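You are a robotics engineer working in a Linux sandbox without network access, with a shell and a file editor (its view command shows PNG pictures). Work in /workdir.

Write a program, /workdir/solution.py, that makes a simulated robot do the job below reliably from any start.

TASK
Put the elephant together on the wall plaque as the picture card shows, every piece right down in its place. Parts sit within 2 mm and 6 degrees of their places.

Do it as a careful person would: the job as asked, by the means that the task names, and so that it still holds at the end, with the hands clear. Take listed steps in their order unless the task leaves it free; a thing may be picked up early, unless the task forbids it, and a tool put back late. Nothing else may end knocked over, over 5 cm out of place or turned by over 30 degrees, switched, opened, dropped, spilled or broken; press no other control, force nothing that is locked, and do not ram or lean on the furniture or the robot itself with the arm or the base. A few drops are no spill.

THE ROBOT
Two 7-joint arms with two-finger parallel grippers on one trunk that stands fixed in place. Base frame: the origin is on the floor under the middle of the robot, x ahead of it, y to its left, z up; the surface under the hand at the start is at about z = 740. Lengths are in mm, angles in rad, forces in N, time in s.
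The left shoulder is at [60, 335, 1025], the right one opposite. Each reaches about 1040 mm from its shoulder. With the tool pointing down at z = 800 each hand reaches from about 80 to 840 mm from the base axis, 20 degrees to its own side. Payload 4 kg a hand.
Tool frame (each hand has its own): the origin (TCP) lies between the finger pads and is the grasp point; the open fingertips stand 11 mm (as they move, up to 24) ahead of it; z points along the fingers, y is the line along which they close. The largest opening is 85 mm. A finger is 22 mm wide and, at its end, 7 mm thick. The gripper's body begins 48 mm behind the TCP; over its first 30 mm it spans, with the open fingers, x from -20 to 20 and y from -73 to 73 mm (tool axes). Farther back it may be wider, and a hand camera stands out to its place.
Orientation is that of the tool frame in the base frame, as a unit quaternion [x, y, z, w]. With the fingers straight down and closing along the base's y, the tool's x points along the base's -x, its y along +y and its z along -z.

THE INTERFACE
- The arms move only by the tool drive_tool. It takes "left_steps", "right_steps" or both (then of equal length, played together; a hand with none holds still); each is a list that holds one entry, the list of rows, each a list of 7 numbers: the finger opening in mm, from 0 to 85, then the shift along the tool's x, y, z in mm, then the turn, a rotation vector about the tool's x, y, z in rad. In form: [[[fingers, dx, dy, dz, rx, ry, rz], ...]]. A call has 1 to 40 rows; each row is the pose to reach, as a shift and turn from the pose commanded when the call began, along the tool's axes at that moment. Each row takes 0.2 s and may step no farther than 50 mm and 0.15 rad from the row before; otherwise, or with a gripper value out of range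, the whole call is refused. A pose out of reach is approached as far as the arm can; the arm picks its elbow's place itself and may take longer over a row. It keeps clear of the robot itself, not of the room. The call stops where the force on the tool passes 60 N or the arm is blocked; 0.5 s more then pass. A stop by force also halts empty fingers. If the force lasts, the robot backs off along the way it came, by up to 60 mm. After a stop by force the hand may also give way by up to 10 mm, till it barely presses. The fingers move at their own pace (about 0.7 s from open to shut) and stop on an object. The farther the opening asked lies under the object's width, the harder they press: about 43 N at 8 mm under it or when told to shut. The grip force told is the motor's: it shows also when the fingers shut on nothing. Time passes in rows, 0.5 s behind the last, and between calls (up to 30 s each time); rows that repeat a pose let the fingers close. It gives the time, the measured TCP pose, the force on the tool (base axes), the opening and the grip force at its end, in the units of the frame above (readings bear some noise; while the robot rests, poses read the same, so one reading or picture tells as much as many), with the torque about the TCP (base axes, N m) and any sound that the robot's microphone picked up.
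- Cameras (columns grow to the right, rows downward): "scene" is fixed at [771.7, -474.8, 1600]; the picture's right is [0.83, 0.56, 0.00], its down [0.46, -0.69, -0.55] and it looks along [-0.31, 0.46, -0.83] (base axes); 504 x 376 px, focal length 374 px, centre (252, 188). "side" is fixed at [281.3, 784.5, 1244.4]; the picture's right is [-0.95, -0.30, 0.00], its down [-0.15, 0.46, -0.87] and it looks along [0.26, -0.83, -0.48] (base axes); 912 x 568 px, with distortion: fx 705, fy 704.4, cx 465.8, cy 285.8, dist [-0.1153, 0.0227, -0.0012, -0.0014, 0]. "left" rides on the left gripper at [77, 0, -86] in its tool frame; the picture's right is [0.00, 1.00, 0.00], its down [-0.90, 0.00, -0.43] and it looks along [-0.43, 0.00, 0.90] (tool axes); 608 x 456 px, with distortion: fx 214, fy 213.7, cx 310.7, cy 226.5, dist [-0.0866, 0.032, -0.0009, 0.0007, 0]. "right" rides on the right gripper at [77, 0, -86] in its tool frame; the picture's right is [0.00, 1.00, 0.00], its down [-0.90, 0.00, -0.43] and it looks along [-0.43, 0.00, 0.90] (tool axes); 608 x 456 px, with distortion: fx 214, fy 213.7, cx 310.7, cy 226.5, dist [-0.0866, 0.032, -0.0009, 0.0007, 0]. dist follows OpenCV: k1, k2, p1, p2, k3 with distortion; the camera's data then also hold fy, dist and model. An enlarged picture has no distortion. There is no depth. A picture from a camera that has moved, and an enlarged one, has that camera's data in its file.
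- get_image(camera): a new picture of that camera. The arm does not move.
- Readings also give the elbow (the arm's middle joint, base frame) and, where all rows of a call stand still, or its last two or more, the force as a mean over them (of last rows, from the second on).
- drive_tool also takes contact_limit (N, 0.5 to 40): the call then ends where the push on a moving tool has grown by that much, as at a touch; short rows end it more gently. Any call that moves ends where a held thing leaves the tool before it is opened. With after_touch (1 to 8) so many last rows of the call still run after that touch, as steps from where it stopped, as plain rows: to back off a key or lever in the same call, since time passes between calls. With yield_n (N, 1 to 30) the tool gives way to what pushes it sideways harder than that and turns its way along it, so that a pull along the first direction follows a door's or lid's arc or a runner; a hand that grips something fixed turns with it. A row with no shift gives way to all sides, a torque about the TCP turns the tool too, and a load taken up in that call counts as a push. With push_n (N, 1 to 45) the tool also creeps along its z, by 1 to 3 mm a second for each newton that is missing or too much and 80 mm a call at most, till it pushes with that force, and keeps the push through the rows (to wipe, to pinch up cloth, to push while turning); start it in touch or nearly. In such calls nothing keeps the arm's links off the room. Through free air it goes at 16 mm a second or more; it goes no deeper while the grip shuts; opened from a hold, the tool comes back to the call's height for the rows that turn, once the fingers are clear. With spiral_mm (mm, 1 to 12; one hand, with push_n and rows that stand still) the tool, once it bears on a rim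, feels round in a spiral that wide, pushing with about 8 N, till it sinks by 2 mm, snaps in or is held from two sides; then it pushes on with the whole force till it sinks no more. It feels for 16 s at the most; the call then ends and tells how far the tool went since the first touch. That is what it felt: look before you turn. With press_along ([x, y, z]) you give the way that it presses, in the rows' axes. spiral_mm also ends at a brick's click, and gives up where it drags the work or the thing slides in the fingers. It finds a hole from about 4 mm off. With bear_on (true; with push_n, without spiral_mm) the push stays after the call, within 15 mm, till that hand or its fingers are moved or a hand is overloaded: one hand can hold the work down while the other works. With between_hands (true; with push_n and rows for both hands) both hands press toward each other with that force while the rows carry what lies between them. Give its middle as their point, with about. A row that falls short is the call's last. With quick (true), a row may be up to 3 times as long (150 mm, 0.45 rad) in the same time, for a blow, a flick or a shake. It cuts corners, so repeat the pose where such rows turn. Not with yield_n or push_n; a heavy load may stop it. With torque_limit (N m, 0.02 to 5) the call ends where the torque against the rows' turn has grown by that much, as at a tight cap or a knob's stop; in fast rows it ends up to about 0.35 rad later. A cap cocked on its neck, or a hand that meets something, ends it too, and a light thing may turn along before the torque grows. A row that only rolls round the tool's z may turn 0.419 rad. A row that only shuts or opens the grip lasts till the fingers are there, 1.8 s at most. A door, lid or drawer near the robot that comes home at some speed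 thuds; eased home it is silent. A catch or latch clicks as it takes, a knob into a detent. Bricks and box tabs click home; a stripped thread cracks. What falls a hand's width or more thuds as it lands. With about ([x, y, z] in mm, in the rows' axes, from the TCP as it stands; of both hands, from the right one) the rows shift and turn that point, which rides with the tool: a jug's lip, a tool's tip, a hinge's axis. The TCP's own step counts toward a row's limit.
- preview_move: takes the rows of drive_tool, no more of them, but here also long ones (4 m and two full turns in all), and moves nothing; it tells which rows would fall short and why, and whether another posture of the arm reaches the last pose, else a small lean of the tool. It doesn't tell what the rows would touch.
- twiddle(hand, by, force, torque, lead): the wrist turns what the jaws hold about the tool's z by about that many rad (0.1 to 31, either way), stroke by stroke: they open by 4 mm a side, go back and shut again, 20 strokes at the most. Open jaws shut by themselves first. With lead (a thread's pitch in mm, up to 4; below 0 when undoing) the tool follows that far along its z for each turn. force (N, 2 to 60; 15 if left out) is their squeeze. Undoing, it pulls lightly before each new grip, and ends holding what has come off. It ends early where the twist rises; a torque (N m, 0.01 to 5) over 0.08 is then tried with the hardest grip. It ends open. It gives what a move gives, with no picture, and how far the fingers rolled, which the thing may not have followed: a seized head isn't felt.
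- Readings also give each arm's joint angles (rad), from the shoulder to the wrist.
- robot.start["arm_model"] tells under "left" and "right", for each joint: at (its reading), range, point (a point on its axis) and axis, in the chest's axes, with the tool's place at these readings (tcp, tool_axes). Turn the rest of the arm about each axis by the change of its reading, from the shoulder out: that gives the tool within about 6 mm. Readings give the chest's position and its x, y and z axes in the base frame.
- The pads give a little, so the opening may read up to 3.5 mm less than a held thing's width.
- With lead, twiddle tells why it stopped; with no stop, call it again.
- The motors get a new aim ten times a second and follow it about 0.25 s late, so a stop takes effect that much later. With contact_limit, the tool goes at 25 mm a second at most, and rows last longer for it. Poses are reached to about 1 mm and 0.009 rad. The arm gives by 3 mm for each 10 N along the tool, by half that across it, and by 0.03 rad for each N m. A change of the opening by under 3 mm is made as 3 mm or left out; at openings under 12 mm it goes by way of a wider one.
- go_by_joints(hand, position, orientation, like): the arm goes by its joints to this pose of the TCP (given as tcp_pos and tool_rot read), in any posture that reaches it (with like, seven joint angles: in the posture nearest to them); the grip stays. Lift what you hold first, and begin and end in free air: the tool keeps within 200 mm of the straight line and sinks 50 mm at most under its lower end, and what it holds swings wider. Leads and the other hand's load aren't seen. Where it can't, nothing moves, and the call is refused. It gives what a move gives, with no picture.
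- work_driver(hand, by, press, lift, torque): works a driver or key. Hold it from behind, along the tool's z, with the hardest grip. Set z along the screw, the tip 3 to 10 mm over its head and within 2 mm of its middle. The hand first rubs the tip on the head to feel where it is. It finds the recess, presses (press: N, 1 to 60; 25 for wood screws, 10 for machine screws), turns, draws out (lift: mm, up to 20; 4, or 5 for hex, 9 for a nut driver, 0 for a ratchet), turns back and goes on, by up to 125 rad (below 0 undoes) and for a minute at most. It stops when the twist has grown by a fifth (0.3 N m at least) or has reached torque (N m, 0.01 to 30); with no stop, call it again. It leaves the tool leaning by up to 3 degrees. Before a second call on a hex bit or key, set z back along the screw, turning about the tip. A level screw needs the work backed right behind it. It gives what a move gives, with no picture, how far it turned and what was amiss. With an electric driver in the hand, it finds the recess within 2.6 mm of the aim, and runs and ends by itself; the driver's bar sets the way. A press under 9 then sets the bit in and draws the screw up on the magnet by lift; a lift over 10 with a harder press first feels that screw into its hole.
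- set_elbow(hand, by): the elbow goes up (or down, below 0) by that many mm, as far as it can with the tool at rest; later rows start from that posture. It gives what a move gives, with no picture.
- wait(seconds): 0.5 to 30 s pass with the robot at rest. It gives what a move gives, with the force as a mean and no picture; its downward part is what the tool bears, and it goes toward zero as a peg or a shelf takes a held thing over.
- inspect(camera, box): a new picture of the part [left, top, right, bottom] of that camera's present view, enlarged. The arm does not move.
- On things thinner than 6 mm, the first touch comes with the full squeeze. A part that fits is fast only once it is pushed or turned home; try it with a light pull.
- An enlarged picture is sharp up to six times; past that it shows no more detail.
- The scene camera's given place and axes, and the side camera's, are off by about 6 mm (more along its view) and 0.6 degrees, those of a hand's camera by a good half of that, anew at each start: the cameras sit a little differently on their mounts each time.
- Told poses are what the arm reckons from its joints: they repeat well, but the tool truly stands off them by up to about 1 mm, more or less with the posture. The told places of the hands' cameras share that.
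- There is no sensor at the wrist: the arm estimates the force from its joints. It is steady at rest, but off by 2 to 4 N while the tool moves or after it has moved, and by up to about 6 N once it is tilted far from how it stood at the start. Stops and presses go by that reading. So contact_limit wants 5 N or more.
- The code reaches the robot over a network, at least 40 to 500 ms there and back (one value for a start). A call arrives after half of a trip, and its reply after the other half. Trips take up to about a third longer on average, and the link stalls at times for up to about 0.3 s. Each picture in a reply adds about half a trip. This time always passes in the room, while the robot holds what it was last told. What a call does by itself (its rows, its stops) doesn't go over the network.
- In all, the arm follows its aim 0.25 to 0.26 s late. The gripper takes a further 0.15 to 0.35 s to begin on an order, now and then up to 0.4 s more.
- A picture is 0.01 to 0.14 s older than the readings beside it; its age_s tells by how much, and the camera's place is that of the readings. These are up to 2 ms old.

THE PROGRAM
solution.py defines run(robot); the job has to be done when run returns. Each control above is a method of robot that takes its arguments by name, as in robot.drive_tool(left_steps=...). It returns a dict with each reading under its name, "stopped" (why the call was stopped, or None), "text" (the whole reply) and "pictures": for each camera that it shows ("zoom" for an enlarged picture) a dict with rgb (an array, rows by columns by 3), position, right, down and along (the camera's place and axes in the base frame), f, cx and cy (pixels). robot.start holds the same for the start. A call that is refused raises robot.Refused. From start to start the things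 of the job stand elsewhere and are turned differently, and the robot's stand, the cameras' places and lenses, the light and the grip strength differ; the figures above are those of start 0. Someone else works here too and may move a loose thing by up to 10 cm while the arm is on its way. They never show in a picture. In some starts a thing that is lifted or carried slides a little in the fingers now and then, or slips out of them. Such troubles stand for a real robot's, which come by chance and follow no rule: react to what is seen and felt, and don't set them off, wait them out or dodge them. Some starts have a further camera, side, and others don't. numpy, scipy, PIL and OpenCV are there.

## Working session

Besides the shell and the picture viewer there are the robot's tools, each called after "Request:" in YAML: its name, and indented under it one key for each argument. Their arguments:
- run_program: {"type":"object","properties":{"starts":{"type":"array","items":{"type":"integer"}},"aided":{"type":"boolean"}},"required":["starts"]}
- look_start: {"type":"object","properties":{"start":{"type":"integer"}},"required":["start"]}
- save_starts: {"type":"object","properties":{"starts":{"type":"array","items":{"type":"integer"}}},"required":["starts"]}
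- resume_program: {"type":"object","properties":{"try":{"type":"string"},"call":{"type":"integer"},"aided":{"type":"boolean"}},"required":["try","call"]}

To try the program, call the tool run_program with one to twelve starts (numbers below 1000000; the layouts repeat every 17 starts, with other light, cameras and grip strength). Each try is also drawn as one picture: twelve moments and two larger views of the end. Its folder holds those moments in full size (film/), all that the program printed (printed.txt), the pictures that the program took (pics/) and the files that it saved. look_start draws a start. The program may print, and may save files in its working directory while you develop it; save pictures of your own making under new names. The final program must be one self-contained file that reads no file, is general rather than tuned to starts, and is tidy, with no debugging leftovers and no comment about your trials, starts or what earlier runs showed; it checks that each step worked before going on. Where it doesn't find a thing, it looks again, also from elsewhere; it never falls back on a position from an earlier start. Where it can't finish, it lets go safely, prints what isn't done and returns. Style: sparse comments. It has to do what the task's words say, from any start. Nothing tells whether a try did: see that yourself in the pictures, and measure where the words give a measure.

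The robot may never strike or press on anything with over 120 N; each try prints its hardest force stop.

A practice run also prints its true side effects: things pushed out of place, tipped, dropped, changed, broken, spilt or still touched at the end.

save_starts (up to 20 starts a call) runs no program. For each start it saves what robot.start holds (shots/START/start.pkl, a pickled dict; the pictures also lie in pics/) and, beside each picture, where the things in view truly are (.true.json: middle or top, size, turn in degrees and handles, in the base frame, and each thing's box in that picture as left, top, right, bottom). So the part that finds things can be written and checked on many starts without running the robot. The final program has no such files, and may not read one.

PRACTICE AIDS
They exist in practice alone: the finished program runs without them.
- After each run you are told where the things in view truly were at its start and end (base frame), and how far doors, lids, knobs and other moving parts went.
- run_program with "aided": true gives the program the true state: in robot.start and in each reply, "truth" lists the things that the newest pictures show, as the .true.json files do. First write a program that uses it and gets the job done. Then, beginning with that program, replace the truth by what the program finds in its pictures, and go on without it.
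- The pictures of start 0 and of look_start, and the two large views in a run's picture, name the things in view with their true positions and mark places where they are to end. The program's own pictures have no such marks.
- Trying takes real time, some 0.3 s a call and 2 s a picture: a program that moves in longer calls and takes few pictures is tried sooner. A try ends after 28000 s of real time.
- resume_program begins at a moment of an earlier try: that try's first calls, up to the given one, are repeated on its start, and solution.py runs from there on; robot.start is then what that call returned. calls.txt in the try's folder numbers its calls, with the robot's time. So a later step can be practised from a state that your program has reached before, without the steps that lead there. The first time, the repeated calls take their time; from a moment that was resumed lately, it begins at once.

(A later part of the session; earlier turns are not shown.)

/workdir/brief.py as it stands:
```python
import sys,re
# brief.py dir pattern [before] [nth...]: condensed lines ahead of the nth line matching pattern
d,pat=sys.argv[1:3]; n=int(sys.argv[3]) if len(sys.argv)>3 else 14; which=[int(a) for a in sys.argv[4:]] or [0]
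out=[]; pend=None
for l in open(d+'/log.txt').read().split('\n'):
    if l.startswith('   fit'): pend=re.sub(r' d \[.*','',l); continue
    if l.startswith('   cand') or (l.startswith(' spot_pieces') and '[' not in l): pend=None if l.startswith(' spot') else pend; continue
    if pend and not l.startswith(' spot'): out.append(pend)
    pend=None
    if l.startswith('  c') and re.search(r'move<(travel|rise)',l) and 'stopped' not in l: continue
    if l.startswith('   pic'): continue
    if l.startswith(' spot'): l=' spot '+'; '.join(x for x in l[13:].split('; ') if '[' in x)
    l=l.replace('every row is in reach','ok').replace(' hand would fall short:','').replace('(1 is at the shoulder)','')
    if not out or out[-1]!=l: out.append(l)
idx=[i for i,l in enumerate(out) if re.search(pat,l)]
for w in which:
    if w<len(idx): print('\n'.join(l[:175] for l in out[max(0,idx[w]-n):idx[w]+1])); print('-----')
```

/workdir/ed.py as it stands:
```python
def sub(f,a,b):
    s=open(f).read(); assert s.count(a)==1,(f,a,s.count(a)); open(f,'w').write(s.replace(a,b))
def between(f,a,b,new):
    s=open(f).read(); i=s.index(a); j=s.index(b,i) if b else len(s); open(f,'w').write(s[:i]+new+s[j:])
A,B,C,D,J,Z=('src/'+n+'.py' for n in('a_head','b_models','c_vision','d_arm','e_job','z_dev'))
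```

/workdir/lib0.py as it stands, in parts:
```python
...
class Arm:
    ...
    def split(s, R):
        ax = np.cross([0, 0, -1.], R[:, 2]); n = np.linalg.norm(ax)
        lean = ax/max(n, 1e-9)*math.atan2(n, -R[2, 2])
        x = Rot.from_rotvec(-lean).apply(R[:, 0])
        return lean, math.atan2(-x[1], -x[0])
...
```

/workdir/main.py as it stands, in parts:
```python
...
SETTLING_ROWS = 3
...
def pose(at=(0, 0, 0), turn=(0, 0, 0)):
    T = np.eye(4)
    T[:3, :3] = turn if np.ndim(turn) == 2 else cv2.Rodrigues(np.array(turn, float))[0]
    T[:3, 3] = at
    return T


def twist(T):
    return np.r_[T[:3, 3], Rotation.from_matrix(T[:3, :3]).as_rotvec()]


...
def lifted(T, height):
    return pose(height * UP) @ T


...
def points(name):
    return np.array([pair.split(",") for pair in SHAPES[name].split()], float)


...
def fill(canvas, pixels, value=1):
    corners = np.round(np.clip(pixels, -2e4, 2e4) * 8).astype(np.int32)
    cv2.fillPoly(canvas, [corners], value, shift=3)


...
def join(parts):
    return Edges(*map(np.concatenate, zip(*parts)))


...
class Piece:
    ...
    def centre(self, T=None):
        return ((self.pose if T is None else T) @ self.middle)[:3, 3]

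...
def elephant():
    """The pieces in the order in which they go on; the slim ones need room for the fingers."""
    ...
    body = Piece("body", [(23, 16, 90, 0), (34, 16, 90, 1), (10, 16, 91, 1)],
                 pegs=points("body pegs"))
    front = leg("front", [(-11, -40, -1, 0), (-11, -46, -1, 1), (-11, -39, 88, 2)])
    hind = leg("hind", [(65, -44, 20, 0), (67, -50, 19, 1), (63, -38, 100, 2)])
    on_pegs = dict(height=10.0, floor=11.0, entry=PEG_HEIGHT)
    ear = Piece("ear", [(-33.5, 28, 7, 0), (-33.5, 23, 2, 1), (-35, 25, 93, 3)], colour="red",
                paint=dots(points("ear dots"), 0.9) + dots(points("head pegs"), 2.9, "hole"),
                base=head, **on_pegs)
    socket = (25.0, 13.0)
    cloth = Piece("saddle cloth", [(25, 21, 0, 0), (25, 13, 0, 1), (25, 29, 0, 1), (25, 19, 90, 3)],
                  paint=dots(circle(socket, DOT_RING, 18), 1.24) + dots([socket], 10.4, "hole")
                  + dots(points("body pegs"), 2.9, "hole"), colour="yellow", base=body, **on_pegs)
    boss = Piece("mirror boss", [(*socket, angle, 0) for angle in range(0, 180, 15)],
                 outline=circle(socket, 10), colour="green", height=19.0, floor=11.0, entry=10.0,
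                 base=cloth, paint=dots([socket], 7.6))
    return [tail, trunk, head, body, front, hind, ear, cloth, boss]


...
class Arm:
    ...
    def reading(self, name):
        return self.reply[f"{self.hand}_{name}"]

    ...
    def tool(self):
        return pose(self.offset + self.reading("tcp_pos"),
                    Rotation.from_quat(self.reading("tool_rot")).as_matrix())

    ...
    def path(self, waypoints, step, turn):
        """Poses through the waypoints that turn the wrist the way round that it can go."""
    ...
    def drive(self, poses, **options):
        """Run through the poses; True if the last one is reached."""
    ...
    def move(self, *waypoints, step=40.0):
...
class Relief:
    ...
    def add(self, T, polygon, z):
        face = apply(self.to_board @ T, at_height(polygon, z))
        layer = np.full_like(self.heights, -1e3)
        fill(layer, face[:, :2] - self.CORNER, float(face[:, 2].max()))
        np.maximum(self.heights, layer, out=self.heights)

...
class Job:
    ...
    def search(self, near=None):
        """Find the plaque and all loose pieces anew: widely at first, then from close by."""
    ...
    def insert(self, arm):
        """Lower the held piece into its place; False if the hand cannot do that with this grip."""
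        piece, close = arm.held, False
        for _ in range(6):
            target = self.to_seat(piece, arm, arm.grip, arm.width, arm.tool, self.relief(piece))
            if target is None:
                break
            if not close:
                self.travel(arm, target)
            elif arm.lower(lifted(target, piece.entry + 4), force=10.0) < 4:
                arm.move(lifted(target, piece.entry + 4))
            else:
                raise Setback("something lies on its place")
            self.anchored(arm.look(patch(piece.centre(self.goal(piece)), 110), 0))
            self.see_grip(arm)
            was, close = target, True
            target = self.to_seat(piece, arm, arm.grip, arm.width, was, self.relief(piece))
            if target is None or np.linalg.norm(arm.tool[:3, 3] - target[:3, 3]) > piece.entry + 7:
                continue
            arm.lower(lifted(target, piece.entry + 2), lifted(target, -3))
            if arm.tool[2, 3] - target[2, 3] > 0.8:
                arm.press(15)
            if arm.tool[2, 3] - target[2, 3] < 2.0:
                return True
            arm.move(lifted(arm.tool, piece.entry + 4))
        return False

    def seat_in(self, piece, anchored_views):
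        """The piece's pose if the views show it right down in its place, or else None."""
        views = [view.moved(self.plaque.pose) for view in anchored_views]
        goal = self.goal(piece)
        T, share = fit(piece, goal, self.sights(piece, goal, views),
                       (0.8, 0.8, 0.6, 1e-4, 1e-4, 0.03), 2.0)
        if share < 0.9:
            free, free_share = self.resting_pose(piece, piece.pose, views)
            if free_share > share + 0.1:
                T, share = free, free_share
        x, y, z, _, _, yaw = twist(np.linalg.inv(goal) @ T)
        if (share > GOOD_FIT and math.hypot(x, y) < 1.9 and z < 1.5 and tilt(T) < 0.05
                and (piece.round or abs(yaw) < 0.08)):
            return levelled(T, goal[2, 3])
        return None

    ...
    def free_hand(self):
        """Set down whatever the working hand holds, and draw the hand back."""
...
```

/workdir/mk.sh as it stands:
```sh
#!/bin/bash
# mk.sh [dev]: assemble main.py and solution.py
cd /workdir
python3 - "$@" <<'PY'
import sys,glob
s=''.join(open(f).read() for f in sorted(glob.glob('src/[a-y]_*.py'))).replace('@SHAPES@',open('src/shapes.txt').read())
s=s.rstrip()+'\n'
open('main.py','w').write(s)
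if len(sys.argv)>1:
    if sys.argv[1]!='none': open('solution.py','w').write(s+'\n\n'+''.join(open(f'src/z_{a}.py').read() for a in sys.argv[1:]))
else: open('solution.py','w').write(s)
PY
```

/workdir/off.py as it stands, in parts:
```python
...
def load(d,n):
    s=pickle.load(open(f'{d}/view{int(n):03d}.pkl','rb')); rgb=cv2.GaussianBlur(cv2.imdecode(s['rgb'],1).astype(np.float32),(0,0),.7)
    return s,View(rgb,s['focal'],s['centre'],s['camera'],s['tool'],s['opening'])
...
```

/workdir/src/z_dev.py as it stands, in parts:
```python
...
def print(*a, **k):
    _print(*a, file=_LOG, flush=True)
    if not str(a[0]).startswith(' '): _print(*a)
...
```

View /workdir/runs/024_start33/film.png

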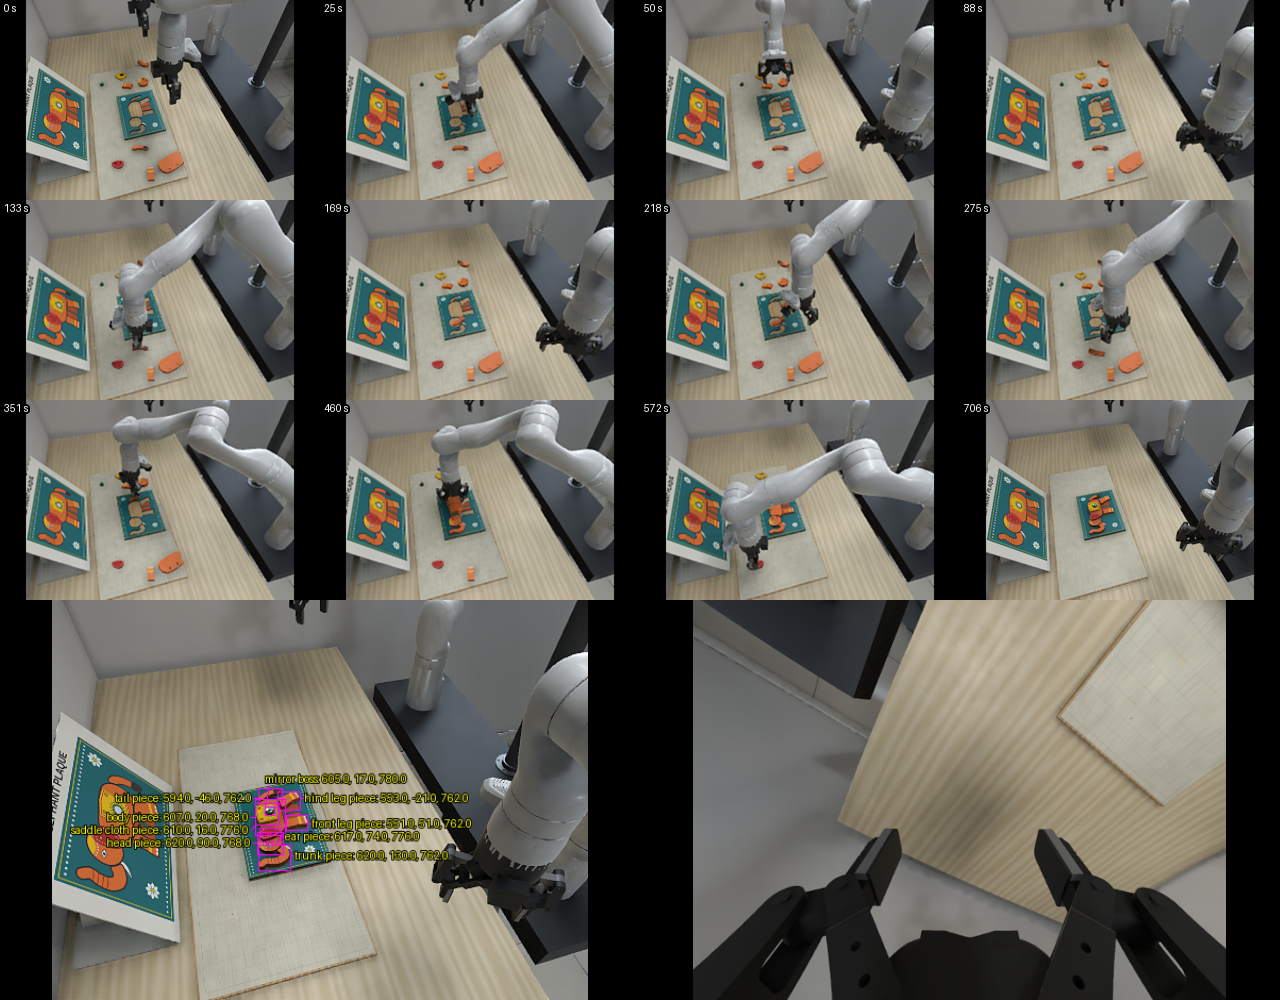

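```bash
cd /workdir && cat > stat1.py <<'E'
import re,glob,sys,numpy as np,collections
np.set_printoptions(suppress=True,precision=2)
R=collections.defaultdict(list)
for d in sum([sorted(glob.glob(p)) for p in sys.argv[1:]],[]):
    seen=set()
    for l in open(d+'/log.txt'):
        m=re.match(r' seat_in (.*?) seated True rel \[(.*?)\] \[(.*?)\]',l)
        if m:
            k=m.group(1); v=np.array(m.group(2).split(),float); r=np.array(m.group(3).split(),float)
            R[k,k in seen].append([v[0],v[1],r[2]]); seen.add(k)
for k in sorted(R): a=np.array(R[k]); print(k,len(a),a.mean(0),a.std(0))
import main
for p in main.elephant():
    o=p.outline+p.home[:2,3]; c=(o.min(0)+o.max(0))/2; print(p.name,'box middle in base',np.array([590+c[1],40-c[0]]),'size',np.ptp(o,0))
print(main.points('body pegs'),main.points('head pegs'))
E
python3 stat1.py 'runs/023_*' 'runs/024_*'; ls runs/024_start33 | grep -v -E '^(fit|view)' ; cat runs/024_start33/*.json 2>/dev/null | head -30
```

```text
('body', False) 20 [ 0.11  0.32 -0.03] [0.2  0.19 0.18]
('ear', False) 20 [ 0.11  0.1  -0.18] [0.39 0.36 0.37]
('ear', True) 20 [ 0.09  0.05 -0.38] [0.45 0.39 0.33]
('front leg', False) 20 [-0.05 -0.14  0.05] [0.26 0.29 0.29]
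('front leg', True) 20 [-0.05 -0.27  0.01] [0.25 0.31 0.3 ]
('head', False) 20 [-0.02  0.11 -0.1 ] [0.33 0.2  0.2 ]
('hind leg', False) 20 [-0.16  0.01 -0.12] [0.25 0.26 0.25]
('hind leg', True) 20 [-0.07  0.1  -0.17] [0.24 0.22 0.26]
('mirror boss', False) 20 [-0.28  0.77 -0.07] [0.63 0.45 0.3 ]
('mirror boss', True) 20 [-0.18  0.63 -0.07] [0.59 0.47 0.3 ]
('saddle cloth', False) 20 [-0.18  0.63 -0.07] [0.48 0.29 0.3 ]
('tail', False) 20 [0.11 0.16 0.2 ] [0.26 0.35 0.24]
('tail', True) 20 [ 0.18 -0.06 -0.11] [0.26 0.35 0.29]
('trunk', False) 20 [-0.22  0.1   0.2 ] [0.26 0.28 0.18]
('trunk', True) 20 [-0.28  0.01  0.05] [0.24 0.32 0.16]
tail box middle in base [592.31 -46.54] size [29.47 61.17]
trunk box middle in base [619.41 130.05] size [43.89 69.77]
head box middle in base [618.89  89.39] size [52.97 54.37]
body box middle in base [605.86  19.15] size [103.5   58.49]
front leg box middle in base [551.03  51.32] size [26.16 48.07]
hind leg box middle in base [551.55 -20.91] size [42.17 51.89]
ear box middle in base [615.15  73.3 ] size [30.79 46.1 ]
saddle cloth box middle in base [608.64  14.96] size [51.89 52.9 ]
mirror boss box middle in base [603.    14.98] size [19.97 19.97]
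[[ 8. 35.]
 [42. 35.]] [[-39.  37.]
 [-36.  17.]]
calls.txt
film
film.png
log.txt
pics
printed.txt
solution.py
```

```bash
cd /workdir && python3 -c "
import json
d=json.load(open('shots/0/pics/000_scene.true.json')) if __import__('os').path.exists('shots/0/pics/000_scene.true.json') else None
print(json.dumps(d)[:1800])
"; ls shots/0 shots/0/pics start0 start0/pics
```

```text
{"time_s": 0.0, "things": [{"name": "body piece", "centre": [468.0, 219.0, 761.0], "size": [103.0, 58.0, 28.0], "yaw": 168.0, "tilt": 8, "foot_top_z": [739.0, 783.0], "box": [283, 123, 315, 148]}, {"name": "head piece", "centre": [530.0, -150.0, 762.0], "size": [53.0, 54.0, 28.0], "yaw": -140.0, "tilt": 0, "foot_top_z": [748.0, 775.0], "box": [236, 228, 257, 250]}, {"name": "trunk piece", "centre": [480.0, -291.0, 756.0], "size": [44.0, 69.0, 17.0], "yaw": 91.0, "tilt": 0, "foot_top_z": [748.0, 765.0], "box": [179, 269, 211, 286]}, {"name": "front leg piece", "centre": [610.0, 336.0, 756.0], "size": [26.0, 48.0, 17.0], "yaw": -10.0, "tilt": 0, "foot_top_z": [748.0, 765.0], "box": [349, 123, 366, 139]}, {"name": "hind leg piece", "centre": [615.0, -146.0, 756.0], "size": [42.0, 52.0, 17.0], "yaw": 50.0, "tilt": 0, "foot_top_z": [748.0, 765.0], "box": [265, 244, 287, 266]}, {"name": "tail piece", "centre": [626.0, 223.0, 756.0], "size": [29.0, 61.0, 17.0], "yaw": -125.0, "tilt": 0, "foot_top_z": [748.0, 765.0], "box": [337, 149, 356, 166]}, {"name": "ear piece", "centre": [728.0, 249.0, 753.0], "size": [31.0, 46.0, 10.0], "yaw": -44.0, "tilt": 0, "foot_top_z": [748.0, 758.0], "box": [374, 162, 391, 173]}, {"name": "saddle cloth piece", "centre": [638.0, -299.0, 753.0], "size": [52.0, 53.0, 10.0], "yaw": 149.0, "tilt": 16, "foot_top_z": [739.0, 768.0], "box": [235, 301, 261, 330]}, {"name": "mirror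 boss", "centre": [762.0, -242.0, 757.0], "size": [20.0, 20.0, 19.0], "yaw": 43.0, "tilt": 0, "foot_top_z": [748.0, 767.0], "box": [305, 318, 315, 329]}, {"name": "wall plaque", "centre": [590.0, 40.0, 754.0], "size": [250.0, 180.0, 12.0], "yaw": -90.0, "tilt": 0, "foot_top_z": [748.0, 760.0], "box": [251, 151, 355, 251]}, {"name": "cream project board", "centre": [640.0, 40.0, 7
shots/0:
pics
start.pkl

shots/0/pics:
000_left.json
000_left.png
000_left.true.json
000_right.json
000_right.png
000_right.true.json
000_scene.json
000_scene.png
000_scene.true.json
000_side.json
000_side.png
000_side.true.json

start0:
pics

start0/pics:
000_left.json
000_left.png
000_right.json
000_right.png
000_scene.json
000_scene.png
000_side.json
000_side.png
```

View /workdir/start0/pics/000_side.png

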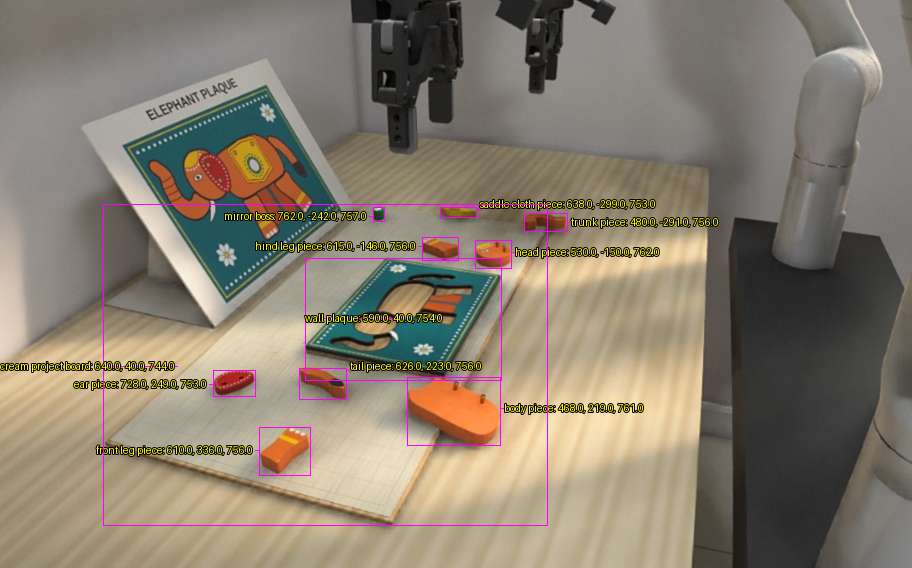

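```bash
cd /workdir && python3 brief.py runs/024_start33 'mirror boss seated' 46 | cut -c1-170; python3 -c "
import json
d=json.load(open('shots/0/pics/000_scene.true.json'))
print([k for k in d]); print(d['things'][-3:])"
```

```text
  c290 t596.1 left lower<insert n6 [7.0] at [618.8  72.6 797.1] miss [0.1 0.2 3.1] [ 0.  -0.2  0.1] w0.6 j567 [0.8 1.2 2.2] o21/30.0 F[-1.0, 0.1, 6.0]
  c291 t598.1 left set_fingers<let_go n3  at [618.8  72.7 797.1] miss [0.  0.1 0. ] [0.1 0.1 0.1] w0.6 j567 [0.8 1.2 2.2] o36/36.4 F[-0.1, -0.3, 1.1]
   fit764 track_plaque plaque pics [98] share 0.98 -> [590.9  39.6 760. ] yaw -90.0 tilt 0.1
   fit774 resting_pose ear pics [98, 99] share 0.88 -> [618.   73.7 771.4] yaw -90.1 tilt 0.0
 seat_in ear seated True rel [-0.19  0.65 -0.01] [ 0.02  0.12 -0.17] cpu 0.3
 plan saddle cloth right cost 1.5 gcost 0 w 51.6 open 74 pitch 0 target [611.  15. 794.] cpu 0.0
   fit776 resting_pose saddle cloth pics [100] share 1.00 -> [ 635.  -234.2  747.9] yaw -55.0 tilt 0.0
 plan saddle cloth right cost 1.5 gcost 0 w 51.6 open 74 pitch 0 target [611.  15. 794.] cpu 0.0
   preview ok
   fit780 resting_pose saddle cloth pics [100, 101] share 0.93 -> [ 635.1 -234.4  748.2] yaw -55.0 tilt 0.0
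  c303 t619.1 right move<take n4  at [ 636.4 -233.7  793.5] miss [0.4 0.1 0.4] [ 0.1 -0.2 -0.1] w2.7 j567 [-0.   1.   0.5] o74/74.4 F[-0.7, -0.2, -0.6]
  c304 t621.3 right lower<take n7 [7.0] at [ 635.5 -233.5  770.4] miss [-0.5  0.3 -0.7] [ 0.   0.3 -0.1] w2.7 j567 [-0.   0.9  0.5] o74/74.4 F[-0.7, -0.2, -0.8]
  c305 t623.7 right set_fingers<take n5  at [ 635.9 -233.4  771.1] miss [0.  0.3 0.2] [ 0.1  0.3 -0.1] w2.7 j567 [-0.   0.9  0.5] o43/51.6 F[-0.7, -0.2, 0.1]
   fit790 see_grip_slid saddle cloth pics [102] share 0.57 -> [ 635.5 -234.1  791.6] yaw -54.8 tilt 3.7
   fit792 track_plaque plaque pics [103] share 0.86 -> [590.3  40.  759.5] yaw -90.0 tilt 0.1
   fit802 see_grip_slid saddle cloth pics [104] share 0.64 -> [610.9  14.5 792.6] yaw -90.8 tilt 1.0
  c311 t633.2 right lower<insert n3 [10.0] at [613.   15.  808.7] miss [0.3 0.4 0.1] [-0.3 -0.   0. ] w3.7 j567 [-0.2  1.3 -0.5] o43/51.6 F[0.0, -1.0, -0.3]
  c312 t634.8 right move<insert n4  at [613.2  15.  809.2] miss [0.5 0.4 0.6] [-0.1  0.1  0. ] w3.7 j567 [-0.2  1.3 -0.5] o43/51.6 F[0.0, -0.9, -0.2]
   fit804 track_plaque plaque pics [105] share 0.84 -> [590.2  40.1 760.1] yaw -90.0 tilt 0.1
   fit814 see_grip_slid saddle cloth pics [106] share 0.64 -> [610.7  15.4 785.5] yaw -90.9 tilt 1.0
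  c315 t638.1 right lower<insert n6 [7.0] at [613.5  15.4 802.9] miss [ 1.   0.6 11.3] [0.1 0.2 0. ] w3.7 j567 [-0.2  1.3 -0.5] o43/51.6 F[-0.2, -0.4, -1.2] stopped in ro
  c316 t641.3 right press<insert n12 [15] at [614.   15.3 792.5] miss [  0.5  -0.1 -10.4] [-0.1  0.3  0.1] w3.7 j567 [-0.2  1.2 -0.5] o43/51.6 F[-4.5, -3.2, 14.0]
  c317 t643.5 right set_fingers<let_go n3  at [613.8  15.5 792. ] miss [-0.2  0.2 -0.5] [ 0.   0.1 -0. ] w3.7 j567 [-0.2  1.2 -0.5] o58/57.6 F[-0.2, -0.3, -0.4]
   fit816 track_plaque plaque pics [107] share 0.92 -> [590.4  40.1 760.1] yaw -90.0 tilt 0.1
   fit826 resting_pose saddle cloth pics [107, 108] share 0.85 -> [611.1  15.9 770.7] yaw -90.7 tilt 0.0
 seat_in saddle cloth seated True rel [-0.99  0.73 -0.01] [ 0.05 -0.23 -0.81] cpu 0.4
 plan mirror boss right cost 1.8 gcost 0 w 20.0 open 42 pitch 0 target [604.  16. 807.] cpu 0.1
   fit828 resting_pose mirror boss pics [109] share 1.00 -> [ 740.9 -195.5  747.5] yaw 0.1 tilt 0.0
 plan mirror boss right cost 1.7 gcost 0 w 20.0 open 42 pitch 0 target [604.  16. 807.] cpu 0.1
   preview ok
   fit832 resting_pose mirror boss pics [109, 110] share 0.99 -> [ 740.9 -195.5  747.6] yaw 0.1 tilt 0.0
  c328 t659.6 right move<take n4  at [ 740.9 -195.6  806.4] miss [ 0.  -0.1  0.4] [0.2 0.1 0.2] w2.6 j567 [-0.   1.3  0.6] o42/42.4 F[-0.7, -1.7, -0.1]
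  c329 t661.9 right lower<take n7 [7.0] at [ 741.2 -194.9  784.7] miss [0.3 0.6 0.7] [-0.1  0.2 -0.2] w2.6 j567 [-0.   1.3  0.6] o42/42.4 F[-0.9, -1.8, -0.3]
  c330 t664.3 right set_fingers<take n5  at [ 740.7 -194.9  784.1] miss [-0.3  0.4 -0.1] [-0.   0.  -0.1] w2.6 j567 [-0.   1.3  0.6] o11/20.0 F[-1.0, -1.6, -0.4]
   fit842 see_grip_slid mirror boss pics [111] share 0.34 -> [ 740.1 -194.9  796.6] yaw -3.2 tilt 26.8
   fit844 track_plaque plaque pics [112] share 1.00 -> [590.4  40.3 759.8] yaw -90.0 tilt 0.1
   fit854 see_grip_slid mirror boss pics [113] share 0.82 -> [604.8  17.  794. ] yaw 0.0 tilt 3.3
  c336 t673.5 right lower<insert n3 [10.0] at [603.8  16.3 819.4] miss [-0.1 -0.5 -0.7] [-0.1  0.  -0.1] w2.9 j567 [-0.   1.2  0.2] o11/20.0 F[-1.2, -0.4, -0.7]
  c337 t675.1 right move<insert n4  at [603.9  16.4 819.7] miss [-0.  -0.4 -0.4] [-0.1  0.  -0.1] w2.9 j567 [-0.   1.2  0.2] o11/20.0 F[-0.9, -0.3, -1.2]
   fit856 track_plaque plaque pics [114] share 1.00 -> [590.4  40.4 760. ] yaw -90.0 tilt 0.1
   fit857 see_grip mirror boss pics [115] share 0.85 -> [604.2  16.  784.4] yaw 0.1 tilt 0.4
  c340 t678.6 right lower<insert n6 [7.0] at [604.5  17.  807.2] miss [0.4 0.2 3.9] [ 0.2 -0.1 -0.1] w2.9 j567 [-0.   1.2  0.2] o11/20.0 F[-0.7, -0.1, 0.7] stopped in row
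  c341 t681.8 right press<insert n12 [15] at [605.3  17.5 805.2] miss [ 0.8  0.5 -2. ] [-0.2  0.4  0.1] w2.9 j567 [-0.   1.1  0.2] o11/20.0 F[-3.0, -2.1, 13.7]
  c342 t684.0 right set_fingers<let_go n3  at [605.3  17.5 805.5] miss [ 0.6  0.4 -1.1] [-0.1  0.3  0.1] w2.9 j567 [-0.   1.1  0.2] o26/25.6 F[-0.4, 0.2, -0.3]
   fit859 track_plaque plaque pics [116] share 1.00 -> [590.6  40.5 759.9] yaw -90.0 tilt 0.1
   fit869 resting_pose mirror boss pics [116, 117] share 0.90 -> [604.9  16.9 770.9] yaw -0.0 tilt 0.0
 seat_in mirror boss seated True rel [-1.49  1.1  -0.01] [ 0.1  -0.12 -0.81] cpu 0.3
-----
['time_s', 'things']
[{'name': 'mirror boss', 'centre': [762.0, -242.0, 757.0], 'size': [20.0, 20.0, 19.0], 'yaw': 43.0, 'tilt': 0, 'foot_top_z': [748.0, 767.0], 'box': [305, 318, 315, 329]}, {'name': 'wall plaque', 'centre': [590.0, 40.0, 754.0], 'size': [250.0, 180.0, 12.0], 'yaw': -90.0, 'tilt': 0, 'foot_top_z': [748.0, 760.0], 'box': [251, 151, 355, 251]}, {'name': 'cream project board', 'centre': [640.0, 40.0, 744.0], 'size': [680.0, 330.0, 8.0], 'yaw': -90.0, 'tilt': 0, 'foot_top_z': [740.0, 748.0], 'box': [194, 107, 424, 360]}]
```

```bash
cd /workdir && grep -E 'fit40[0-9] |fit41[0-9] ' runs/024_start28/log.txt | cut -c1-150; python3 -c "
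import cv2,numpy as np
a=cv2.imread('runs/024_start28/fit409.jpg'); print(a.shape); cv2.imwrite('v/e.png',a)"; grep -n -E '"(body|saddle cloth|body pegs)"' src/shapes.txt; sed -n 1,30p src/shapes.txt
```

```text
   fit401 seat_in hind leg pics [102, 103] share 0.97 -> [553.6 -22.  754.9] yaw -89.7 tilt 0.2 d [-0.32  0.05  0.42] [ 0.   -0.    0.21]
   fit404 seat_in ear pics [102, 103] share 0.58 -> [618.3  73.6 771.7] yaw -90.8 tilt 0.1 d [-0.16  0.26  0.54] [ 0.   0.  -0.6]
   fit407 resting_pose ear pics [102, 103] share 0.65 -> [618.8  73.4 771. ] yaw -89.5 tilt 5.9 d [ 0.32  0.42 -0.11] [ 5.71 -1.33  1.15]
   fit408 resting_pose ear pics [102, 103] share 0.63 -> [619.   73.4 770.9] yaw -89.6 tilt 6.6 d [ 0.02  0.11 -0.14] [ 0.6  -0.51 -0.01]
   fit409 resting_pose ear pics [102, 103] share 0.58 -> [618.3  73.5 771.7] yaw -90.8 tilt 0.0 d [-0.06 -0.05  0.7 ] [ 0.    0.   -1.32]
   fit410 track_plaque plaque pics [104] share 0.99 -> [591.1  39.5 760.3] yaw -89.9 tilt 0.3 d [0.03 0.04 0.16] [-0.22 -0.16  0.01]
   fit411 track_plaque plaque pics [104] share 0.99 -> [591.1  39.5 760.3] yaw -89.9 tilt 0.3 d [0.03 0.04 0.16] [-0.22 -0.16  0.01]
   fit412 track_plaque plaque pics [105] share 0.99 -> [590.8  39.5 760.3] yaw -89.9 tilt 0.2 d [ 0.03 -0.29  0.16] [-0.08 -0.19  0.01]
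   fit413 track_plaque plaque pics [105] share 0.99 -> [590.8  39.5 760.3] yaw -89.9 tilt 0.2 d [ 0.03 -0.29  0.16] [-0.08 -0.19  0.01]
   fit416 seat_in ear pics [104, 105] share 0.93 -> [618.1  73.6 771.5] yaw -90.6 tilt 0.0 d [-0.22  0.33  0.37] [-0.    0.   -0.43]
   fit419 seat_in mirror boss pics [102, 103] share 0.92 -> [605.3  15.  771.7] yaw -90.0 tilt 0.3 d [-0.13  0.32  0.32] [ 0. -0.  0.]
(456, 1216, 3)
25:    "body": """
48:    "saddle cloth": """
75:    "body pegs": "8,35 42,35",
SHAPES = {
    "tail": """
        73.7,32.7 72.9,32.2 72.2,31.4 71.9,30.5 71.8,29.5 73.7,24.9 75.1,20.3 75.9,19 78.7,16.3
        81.1,12.5 84.1,6.4 85.3,2.6 87.1,-7.8 87.7,-10.2 86.9,-15.1 87,-16.9 87.5,-18.5
        88.7,-20.7 89.9,-22.6 93.5,-26.5 95.9,-28.2 97,-28.3 97.9,-28.2 98.8,-27.7 99.5,-26.9
        100.3,-24.8 101.1,-20.1 101.3,-15.9 100.7,-12.7 99,-8.5 98.8,-5.8 97.7,2.9 96.9,6.8
        95.7,10.4 93.4,15.7 91.4,19.7 89.4,22.9 86.3,26.8 83.2,29.3 80.3,30.9 75.9,32.7
        74.7,32.9""",
    "trunk": """
        -106.8,63.7 -108,62.8 -109.1,61.7 -109.9,60.2 -110.2,58.7 -110.2,57.5 -110,56
        -106.6,49.3 -106,47.1 -106.5,45.4 -109.3,38.9 -110.3,35.8 -111.4,29.2 -112,23
        -111.9,19.4 -111.2,15.2 -110.4,12.6 -108.4,8 -105.9,4 -104,1.7 -102.3,-0.2 -98.7,-2.9
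        -94.3,-4.7 -88.5,-5.5 -83.3,-5 -78.4,-3.9 -73.4,-1.7 -71,-0.3 -68.8,1.4 -68.1,2.7
        -68.1,4.2 -68.8,5.5 -71.6,8.4 -73.5,10.7 -77.1,16.7 -78.6,17.6 -80.1,17.6 -85.1,14.3
        -88,13.5 -89.8,13.3 -90.9,13.8 -92.1,14.8 -93.4,16.6 -94.7,19 -95.4,20.9 -95.6,22.4
        -95.8,25.6 -95.6,29.1 -95.2,33.6 -93,40.5 -92.2,43.7 -92,46.9 -92.5,50.2 -93.7,53.4
        -95.1,56.1 -97.9,60.3 -99.6,62.4 -101.2,63.6 -103.1,64.2 -104.9,64.3""",
    "head": """
        -52.8,55.9 -55.5,55.5 -57.9,54.7 -60.2,53.8 -62.9,52.4 -65.6,50.6 -67.5,49 -69.1,47.4
        -70.8,45.3 -72.2,43.2 -73.3,40.9 -75,35.9 -75.8,29.8 -75.9,27 -75.6,23.8 -75.1,21.3
        -74.3,18.9 -71.9,14.2 -68.6,9.9 -64.9,6.5 -62.5,5.1 -60.5,4.1 -55.5,2.4 -50.6,1.7
        -46.1,1.9 -40.7,3.1 -35.6,5.2 -31.3,7.8 -29.6,9.3 -27.9,11.1 -26.7,13 -25.5,15.2
        -23.8,20.2 -23,25.9 -22.9,29.4 -23.1,32.1 -23.6,35.3 -24.3,38.2 -26.3,43.4 -27.6,45.8
        -29,47.9 -31.4,50.4 -35,52.7 -40.2,54.6 -43.4,55.3 -47.3,55.9 -50.1,56.1""",
    "body": """
        71,22.5 69.6,26 67.3,30.2 64.4,34.2 61.4,37.3 58.4,39.6 55.8,41.1 52.3,42.5 48.5,43.5
        43.8,44.2 37.3,44.8 29.5,45.1 22.3,45.1 7.6,43.9 -11.8,41.8 -17.8,40.8 -19.1,40.2
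        -20.1,39.3 -20.5,38.4 -20.5,36.9 -19.6,31.3 -19.6,26.5 -20.3,21 -21.7,16 -23,12.7
        -25,9.3 -27.1,7.1 -30.4,4.1 -30.9,2.9 -30.9,1.6 -29.7,-1.1 -28.1,-4 -26.3,-6.4
        -24.4,-8.3 -22.6,-9.7 -20.2,-11 -16.8,-12 -14.1,-12.6 -6.4,-13.1 5.6,-13 29.4,-13.4
```

View /workdir/v/e.png

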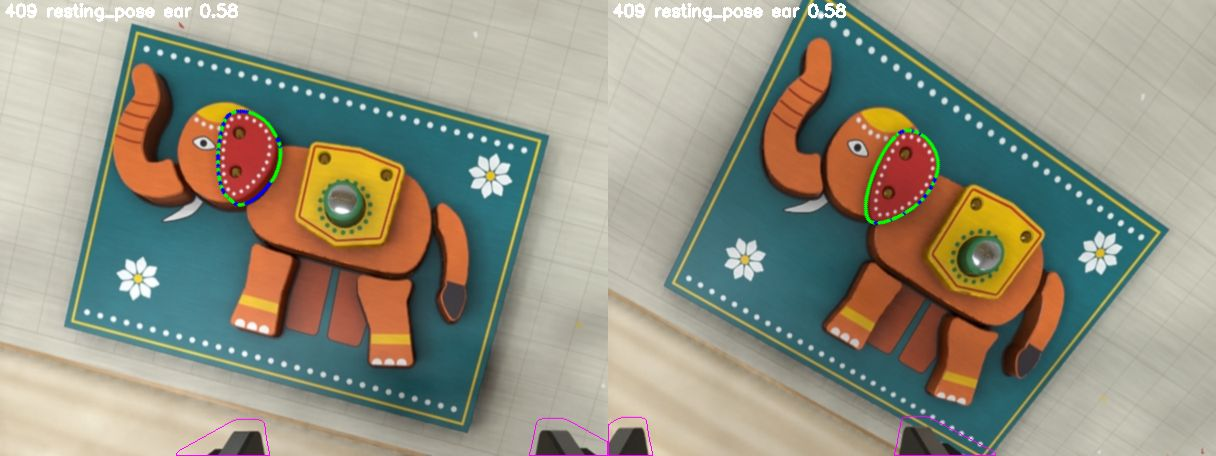

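```bash
cd /workdir && cp -r src src_bak5 && cat > e24.py <<'E'
from ed import *
import re,textwrap,numpy as np
s=open('src/shapes.txt').read()
def shift(name,dy):
    global s
    m=re.search(r'    "%s": """\n(.*?)""",'%name,s,re.S)
    p=np.array([q.split(',') for q in m.group(1).split()],float)+(0,dy)
    t=textwrap.fill(' '.join(f'{round(x,1)+0:g},{round(y,1)+0:g}' for x,y in p),97,initial_indent=' '*8,subsequent_indent=' '*8,break_on_hyphens=False)
    s=s[:m.start(1)]+t+s[m.end(1):]
shift('body',0.3); shift('saddle cloth',0.6)
s=s.replace('"8,35 42,35"','"8,35.6 42,35.6"')
open('src/shapes.txt','w').write(s)
sub(B,'socket = (25.0, 13.0)','socket = (25.0, 13.6)')
sub(B,'[(25, 21, 0, 0), (25, 13, 0, 1), (25, 29, 0, 1), (25, 19, 90, 3)]','[(25, 21, 0, 0), (25, 14, 0, 1), (25, 29, 0, 1), (25, 19, 90, 3)]')
sub(J,'''            if arm.tool[2, 3] - target[2, 3] < 2.0:
                return True
            arm.move(lifted(arm.tool, piece.entry + 4))
        return False
''','''            if arm.tool[2, 3] - target[2, 3] < 2.0:
                if piece.base is not None:
                    self.centre_up(arm)
                return True
            arm.move(lifted(arm.tool, piece.entry + 4))
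        return False

    def centre_up(self, arm):
        """Draw a stacked piece to the middle of its place, as the play of the layers adds up."""
        piece = arm.held
        for _ in range(2):
            off = (piece.centre(self.plaque.pose @ piece.home) - piece.centre()) * (1, 1, 0)
            if 0.5 < np.linalg.norm(off) < 2.5:
                arm.drive([pose(off) @ arm.aim] * SETTLING_ROWS)
''')
sub(J,'twist(np.linalg.inv(goal) @ T)\n        if (share','twist(np.linalg.inv(self.plaque.pose @ piece.home) @ T)\n        if (share')
E
python3 e24.py && cat > src/z_unc.py <<'E'
_cal2 = Job.calibrate
def calibrate2(self, arm):
    r = _cal2(self, arm)
    arm.cramped = True
    self.free_hand()
    print('uncramped', arm.hand, arm.tool[:3,3].round(), arm.reading('joint angles'), arm.reply['text'][:150])
    return r
Job.calibrate = calibrate2
_cu = Job.centre_up
def cu(self, arm):
    p = arm.held
    off = lambda: ((p.centre(self.plaque.pose @ p.home) - p.centre()))
    a = off(); _cu(self, arm); print(' centre_up', p.name, a, off(), arm.reading('ft_force'))
Job.centre_up = cu
E
./mk.sh dev unc; sed -n 25,33p src/shapes.txt; python3 -c "import main; main.elephant()"
```

```text
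    "body": """
        71,22.8 69.6,26.3 67.3,30.5 64.4,34.5 61.4,37.6 58.4,39.9 55.8,41.4 52.3,42.8 48.5,43.8
        43.8,44.5 37.3,45.1 29.5,45.4 22.3,45.4 7.6,44.2 -11.8,42.1 -17.8,41.1 -19.1,40.5
        -20.1,39.6 -20.5,38.7 -20.5,37.2 -19.6,31.6 -19.6,26.8 -20.3,21.3 -21.7,16.3 -23,13
        -25,9.6 -27.1,7.4 -30.4,4.4 -30.9,3.2 -30.9,1.9 -29.7,-0.8 -28.1,-3.7 -26.3,-6.1 -24.4,-8
        -22.6,-9.4 -20.2,-10.7 -16.8,-11.7 -14.1,-12.3 -6.4,-12.8 5.6,-12.7 29.4,-13.1 50.1,-12.4
        56.1,-11.9 58.9,-11.5 63.2,-10.2 66.1,-8.3 67.5,-6.8 68.7,-5.2 70.5,-1.3 71.2,1.3 72,4.7
        72.6,11 72.3,17.2""",
    "front leg": """
```

Request:
run_program:
  starts: [33,36,37,38]
  aided: true

```text
start 33: the program ran to its end; ended at 741 s after 369 calls; force stops 0; side effects: none; picture: runs/025_start33/film.png
truly, at the start (base frame, mm): body piece middle [522.0, 314.0, 762.0], turned 16.0 degrees; head piece middle [530.0, -150.0, 762.0], turned -140.0 degrees; trunk piece middle [493.0, -305.0, 756.0], turned -155.0 degrees; front leg piece middle [610.0, 336.0, 756.0], turned -10.0 degrees; hind leg piece middle [615.0, -146.0, 756.0], turned 50.0 degrees; tail piece middle [626.0, 223.0, 756.0], turned -125.0 degrees; ear piece middle [724.0, 263.0, 753.0], turned 71.0 degrees; saddle cloth piece middle [634.0, -235.0, 753.0], turned -55.0 degrees; mirror boss middle [741.0, -196.0, 757.0], turned 50.0 degrees; wall plaque middle [590.0, 40.0, 754.0], turned -90.0 degrees; cream project board middle [640.0, 40.0, 744.0], turned -90.0 degrees
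truly, at the end (base frame, mm): body piece middle [606.0, 20.0, 768.0], turned -90.0 degrees; head piece middle [619.0, 89.0, 768.0], turned -90.0 degrees; trunk piece middle [620.0, 131.0, 762.0], turned -90.0 degrees; front leg piece middle [551.0, 52.0, 762.0], turned -90.0 degrees; hind leg piece middle [552.0, -20.0, 762.0], turned -90.0 degrees; tail piece middle [593.0, -47.0, 762.0], turned -90.0 degrees; ear piece middle [616.0, 73.0, 776.0], turned -90.0 degrees; saddle cloth piece middle [610.0, 15.0, 776.0], turned -90.0 degrees; mirror boss middle [604.0, 15.0, 780.0], turned 50.0 degrees
uncramped left [ 508.  194. 1031.] [-0.112, 0.473, -0.648, 1.391, 0.281, 1.372, 2.606] t: 46.4
left_tcp_pos: [507.6, 193.5, 1031.1]
left_tool_rot: [0.001, 1.0, -0.001, -0.001]
left_ft_force: [0.7, 0.0, 0.4]
left_mean force: [0.65, 0.08, 
uncramped right [ 503. -203. 1031.] [-0.251, 0.518, -0.871, 1.41, 0.394, 1.396, 2.52] t: 91.5
left_tcp_pos: [380.0, 439.4, 1009.8]
left_tool_rot: [-0.48, 0.877, 0.0, 0.0]
left_ft_force: [0.6, 0.9, 2.3]
left_mean force: [0.74, 0.88, 2.17
head: it slipped out of the fingers; looking again
saddle cloth: it does not sit in the fingers as it should; looking again
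The elephant is together.
calls 369 pics 123 cpu 80.435276629

start 36: the program ran to its end; ended at 1038 s after 470 calls; force stops 0; side effects: none; picture: runs/025_start36/film.png
truly, at the start (base frame, mm): body piece middle [485.0, 335.0, 762.0], turned 125.0 degrees; head piece middle [519.0, -81.0, 762.0], turned -96.0 degrees; trunk piece middle [479.0, -258.0, 755.0], turned 109.0 degrees; front leg piece middle [610.0, 386.0, 756.0], turned -10.0 degrees; hind leg piece middle [596.0, -76.0, 756.0], turned -178.0 degrees; tail piece middle [617.0, 303.0, 756.0], turned -89.0 degrees; ear piece middle [723.0, 329.0, 753.0], turned 139.0 degrees; saddle cloth piece middle [677.0, -203.0, 753.0], turned -132.0 degrees; mirror boss middle [558.0, -233.0, 757.0], turned -93.0 degrees; wall plaque middle [590.0, 90.0, 754.0], turned -90.0 degrees; cream project board middle [640.0, 90.0, 744.0], turned -90.0 degrees
truly, at the end (base frame, mm): body piece middle [606.0, 69.0, 768.0], turned -90.0 degrees; head piece middle [619.0, 139.0, 768.0], turned -90.0 degrees; trunk piece middle [619.0, 180.0, 762.0], turned -90.0 degrees; front leg piece middle [551.0, 102.0, 762.0], turned -90.0 degrees; hind leg piece middle [552.0, 30.0, 762.0], turned -90.0 degrees; tail piece middle [592.0, 4.0, 762.0], turned -90.0 degrees; ear piece middle [615.0, 123.0, 776.0], turned -90.0 degrees; saddle cloth piece middle [609.0, 65.0, 776.0], turned -90.0 degrees; mirror boss middle [558.0, -233.0, 757.0], turned -93.0 degrees
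uncramped left [ 483.  250. 1061.] [-0.073, 0.319, -0.356, 1.45, 0.105, 1.393, 2.852] t: 49.9
left_tcp_pos: [483.4, 249.8, 1060.6]
left_tool_rot: [-0.003, 1.0, -0.003, -0.001]
left_ft_force: [-3.2, 1.6, -2.3]
left_mean force: [-3.24, 1.
uncramped right [ 424. -180. 1094.] [-0.222, 0.276, -0.81, 1.47, 0.194, 1.475, 2.552] t: 98.3
left_tcp_pos: [380.3, 440.6, 1010.7]
left_tool_rot: [-0.477, 0.879, 0.002, 0.001]
left_ft_force: [-0.6, 0.9, -2.9]
left_mean force: [-0.55, 0.
hind leg: it is not where it was; looking again
saddle cloth: it is not right down in its place; looking again
The saddle cloth cannot be found.
body: it is not right down in its place
The body cannot be found.
The body cannot be found.
front leg: it is not right down in its place
Not in place: body, front leg, saddle cloth, mirror boss
calls 470 pics 181 cpu 139.52286256

start 37: the program ran to its end; ended at 506 s after 298 calls; force stops 0; side effects: none; picture: runs/025_start37/film.png
truly, at the start (base frame, mm): body piece middle [505.0, 282.0, 762.0], turned -151.0 degrees; head piece middle [520.0, -171.0, 762.0], turned -163.0 degrees; trunk piece middle [488.0, -262.0, 756.0], turned 20.0 degrees; front leg piece middle [610.0, 336.0, 756.0], turned -10.0 degrees; hind leg piece middle [615.0, -146.0, 756.0], turned 50.0 degrees; tail piece middle [626.0, 223.0, 756.0], turned -125.0 degrees; ear piece middle [726.0, 308.0, 753.0], turned -163.0 degrees; saddle cloth piece middle [634.0, -236.0, 753.0], turned -55.0 degrees; mirror boss middle [753.0, -191.0, 757.0], turned -81.0 degrees; wall plaque middle [590.0, 40.0, 754.0], turned -90.0 degrees; cream project board middle [640.0, 40.0, 744.0], turned -90.0 degrees
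truly, at the end (base frame, mm): body piece middle [606.0, 19.0, 768.0], turned -90.0 degrees; head piece middle [619.0, 89.0, 768.0], turned -90.0 degrees; trunk piece middle [620.0, 130.0, 762.0], turned -90.0 degrees; front leg piece middle [551.0, 52.0, 762.0], turned -90.0 degrees; hind leg piece middle [552.0, -21.0, 762.0], turned -90.0 degrees; tail piece middle [593.0, -47.0, 762.0], turned -91.0 degrees; ear piece middle [615.0, 73.0, 776.0], turned -90.0 degrees; saddle cloth piece middle [610.0, 15.0, 776.0], turned -90.0 degrees; mirror boss middle [604.0, 15.0, 780.0], turned -81.0 degrees
uncramped left [ 487.  241. 1025.] [-0.267, 0.41, -0.691, 1.513, 0.264, 1.316, 2.693] t: 43.7
left_tcp_pos: [486.7, 241.0, 1024.6]
left_tool_rot: [0.001, 1.0, -0.001, -0.001]
left_ft_force: [0.4, -0.2, -1.5]
left_mean force: [0.47, -0.0
uncramped right [ 514. -178. 1000.] [-0.169, 0.574, -0.829, 1.419, 0.422, 1.335, 2.463] t: 85.9
left_tcp_pos: [379.7, 440.2, 1009.9]
left_tool_rot: [-0.478, 0.878, -0.001, 0.002]
left_ft_force: [0.9, -1.4, -0.9]
left_mean force: [1.03, -1
The elephant is together.
calls 298 pics 103 cpu 38.137140957

start 38: the program ran to its end; ended at 842 s after 388 calls; force stops 0; side effects: none; picture: runs/025_start38/film.png
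truly, at the start (base frame, mm): body piece middle [518.0, 392.0, 762.0], turned -127.0 degrees; head piece middle [463.0, -119.0, 759.0], turned 84.0 degrees; trunk piece middle [516.0, -194.0, 756.0], turned 114.0 degrees; front leg piece middle [610.0, 436.0, 756.0], turned -10.0 degrees; hind leg piece middle [615.0, -46.0, 756.0], turned 50.0 degrees; tail piece middle [626.0, 323.0, 756.0], turned -125.0 degrees; ear piece middle [762.0, 364.0, 753.0], turned -127.0 degrees; saddle cloth piece middle [653.0, -206.0, 752.0], turned 105.0 degrees; mirror boss middle [776.0, -137.0, 757.0], turned -73.0 degrees; wall plaque middle [590.0, 140.0, 754.0], turned -90.0 degrees; cream project board middle [640.0, 140.0, 744.0], turned -90.0 degrees
truly, at the end (base frame, mm): body piece middle [607.0, 119.0, 768.0], turned -90.0 degrees; head piece middle [619.0, 189.0, 768.0], turned -90.0 degrees; trunk piece middle [619.0, 230.0, 762.0], turned -90.0 degrees; front leg piece middle [552.0, 152.0, 762.0], turned -90.0 degrees; hind leg piece middle [552.0, 79.0, 762.0], turned -90.0 degrees; tail piece middle [593.0, 53.0, 762.0], turned -90.0 degrees; ear piece middle [616.0, 173.0, 776.0], turned -90.0 degrees; saddle cloth piece middle [610.0, 115.0, 776.0], turned -90.0 degrees; mirror boss middle [604.0, 115.0, 780.0], turned -87.0 degrees; wall plaque middle [590.0, 140.0, 754.0], turned -90.0 degrees
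uncramped left [ 486.  241. 1070.] [-0.113, 0.337, -0.45, 1.407, 0.141, 1.429, 2.81] t: 50.8
left_tcp_pos: [486.4, 241.3, 1070.3]
left_tool_rot: [0.002, 1.0, -0.003, 0.0]
left_ft_force: [0.9, -0.9, 0.2]
left_mean force: [0.91, -0.89, 0
uncramped right [ 447. -109. 1059.] [0.157, 0.382, -0.541, 1.396, 0.197, 1.419, 2.445] t: 100.1
left_tcp_pos: [379.1, 440.3, 1011.4]
left_tool_rot: [-0.48, 0.877, 0.002, 0.002]
left_ft_force: [0.1, -0.8, -0.8]
left_mean force: [0.08, -0.
head: it slipped out of the fingers; looking again
mirror boss: it slipped out of the fingers; looking again
mirror boss: it does not sit in the fingers as it should; looking again
The elephant is together.
calls 388 pics 121 cpu 55.248169695
```

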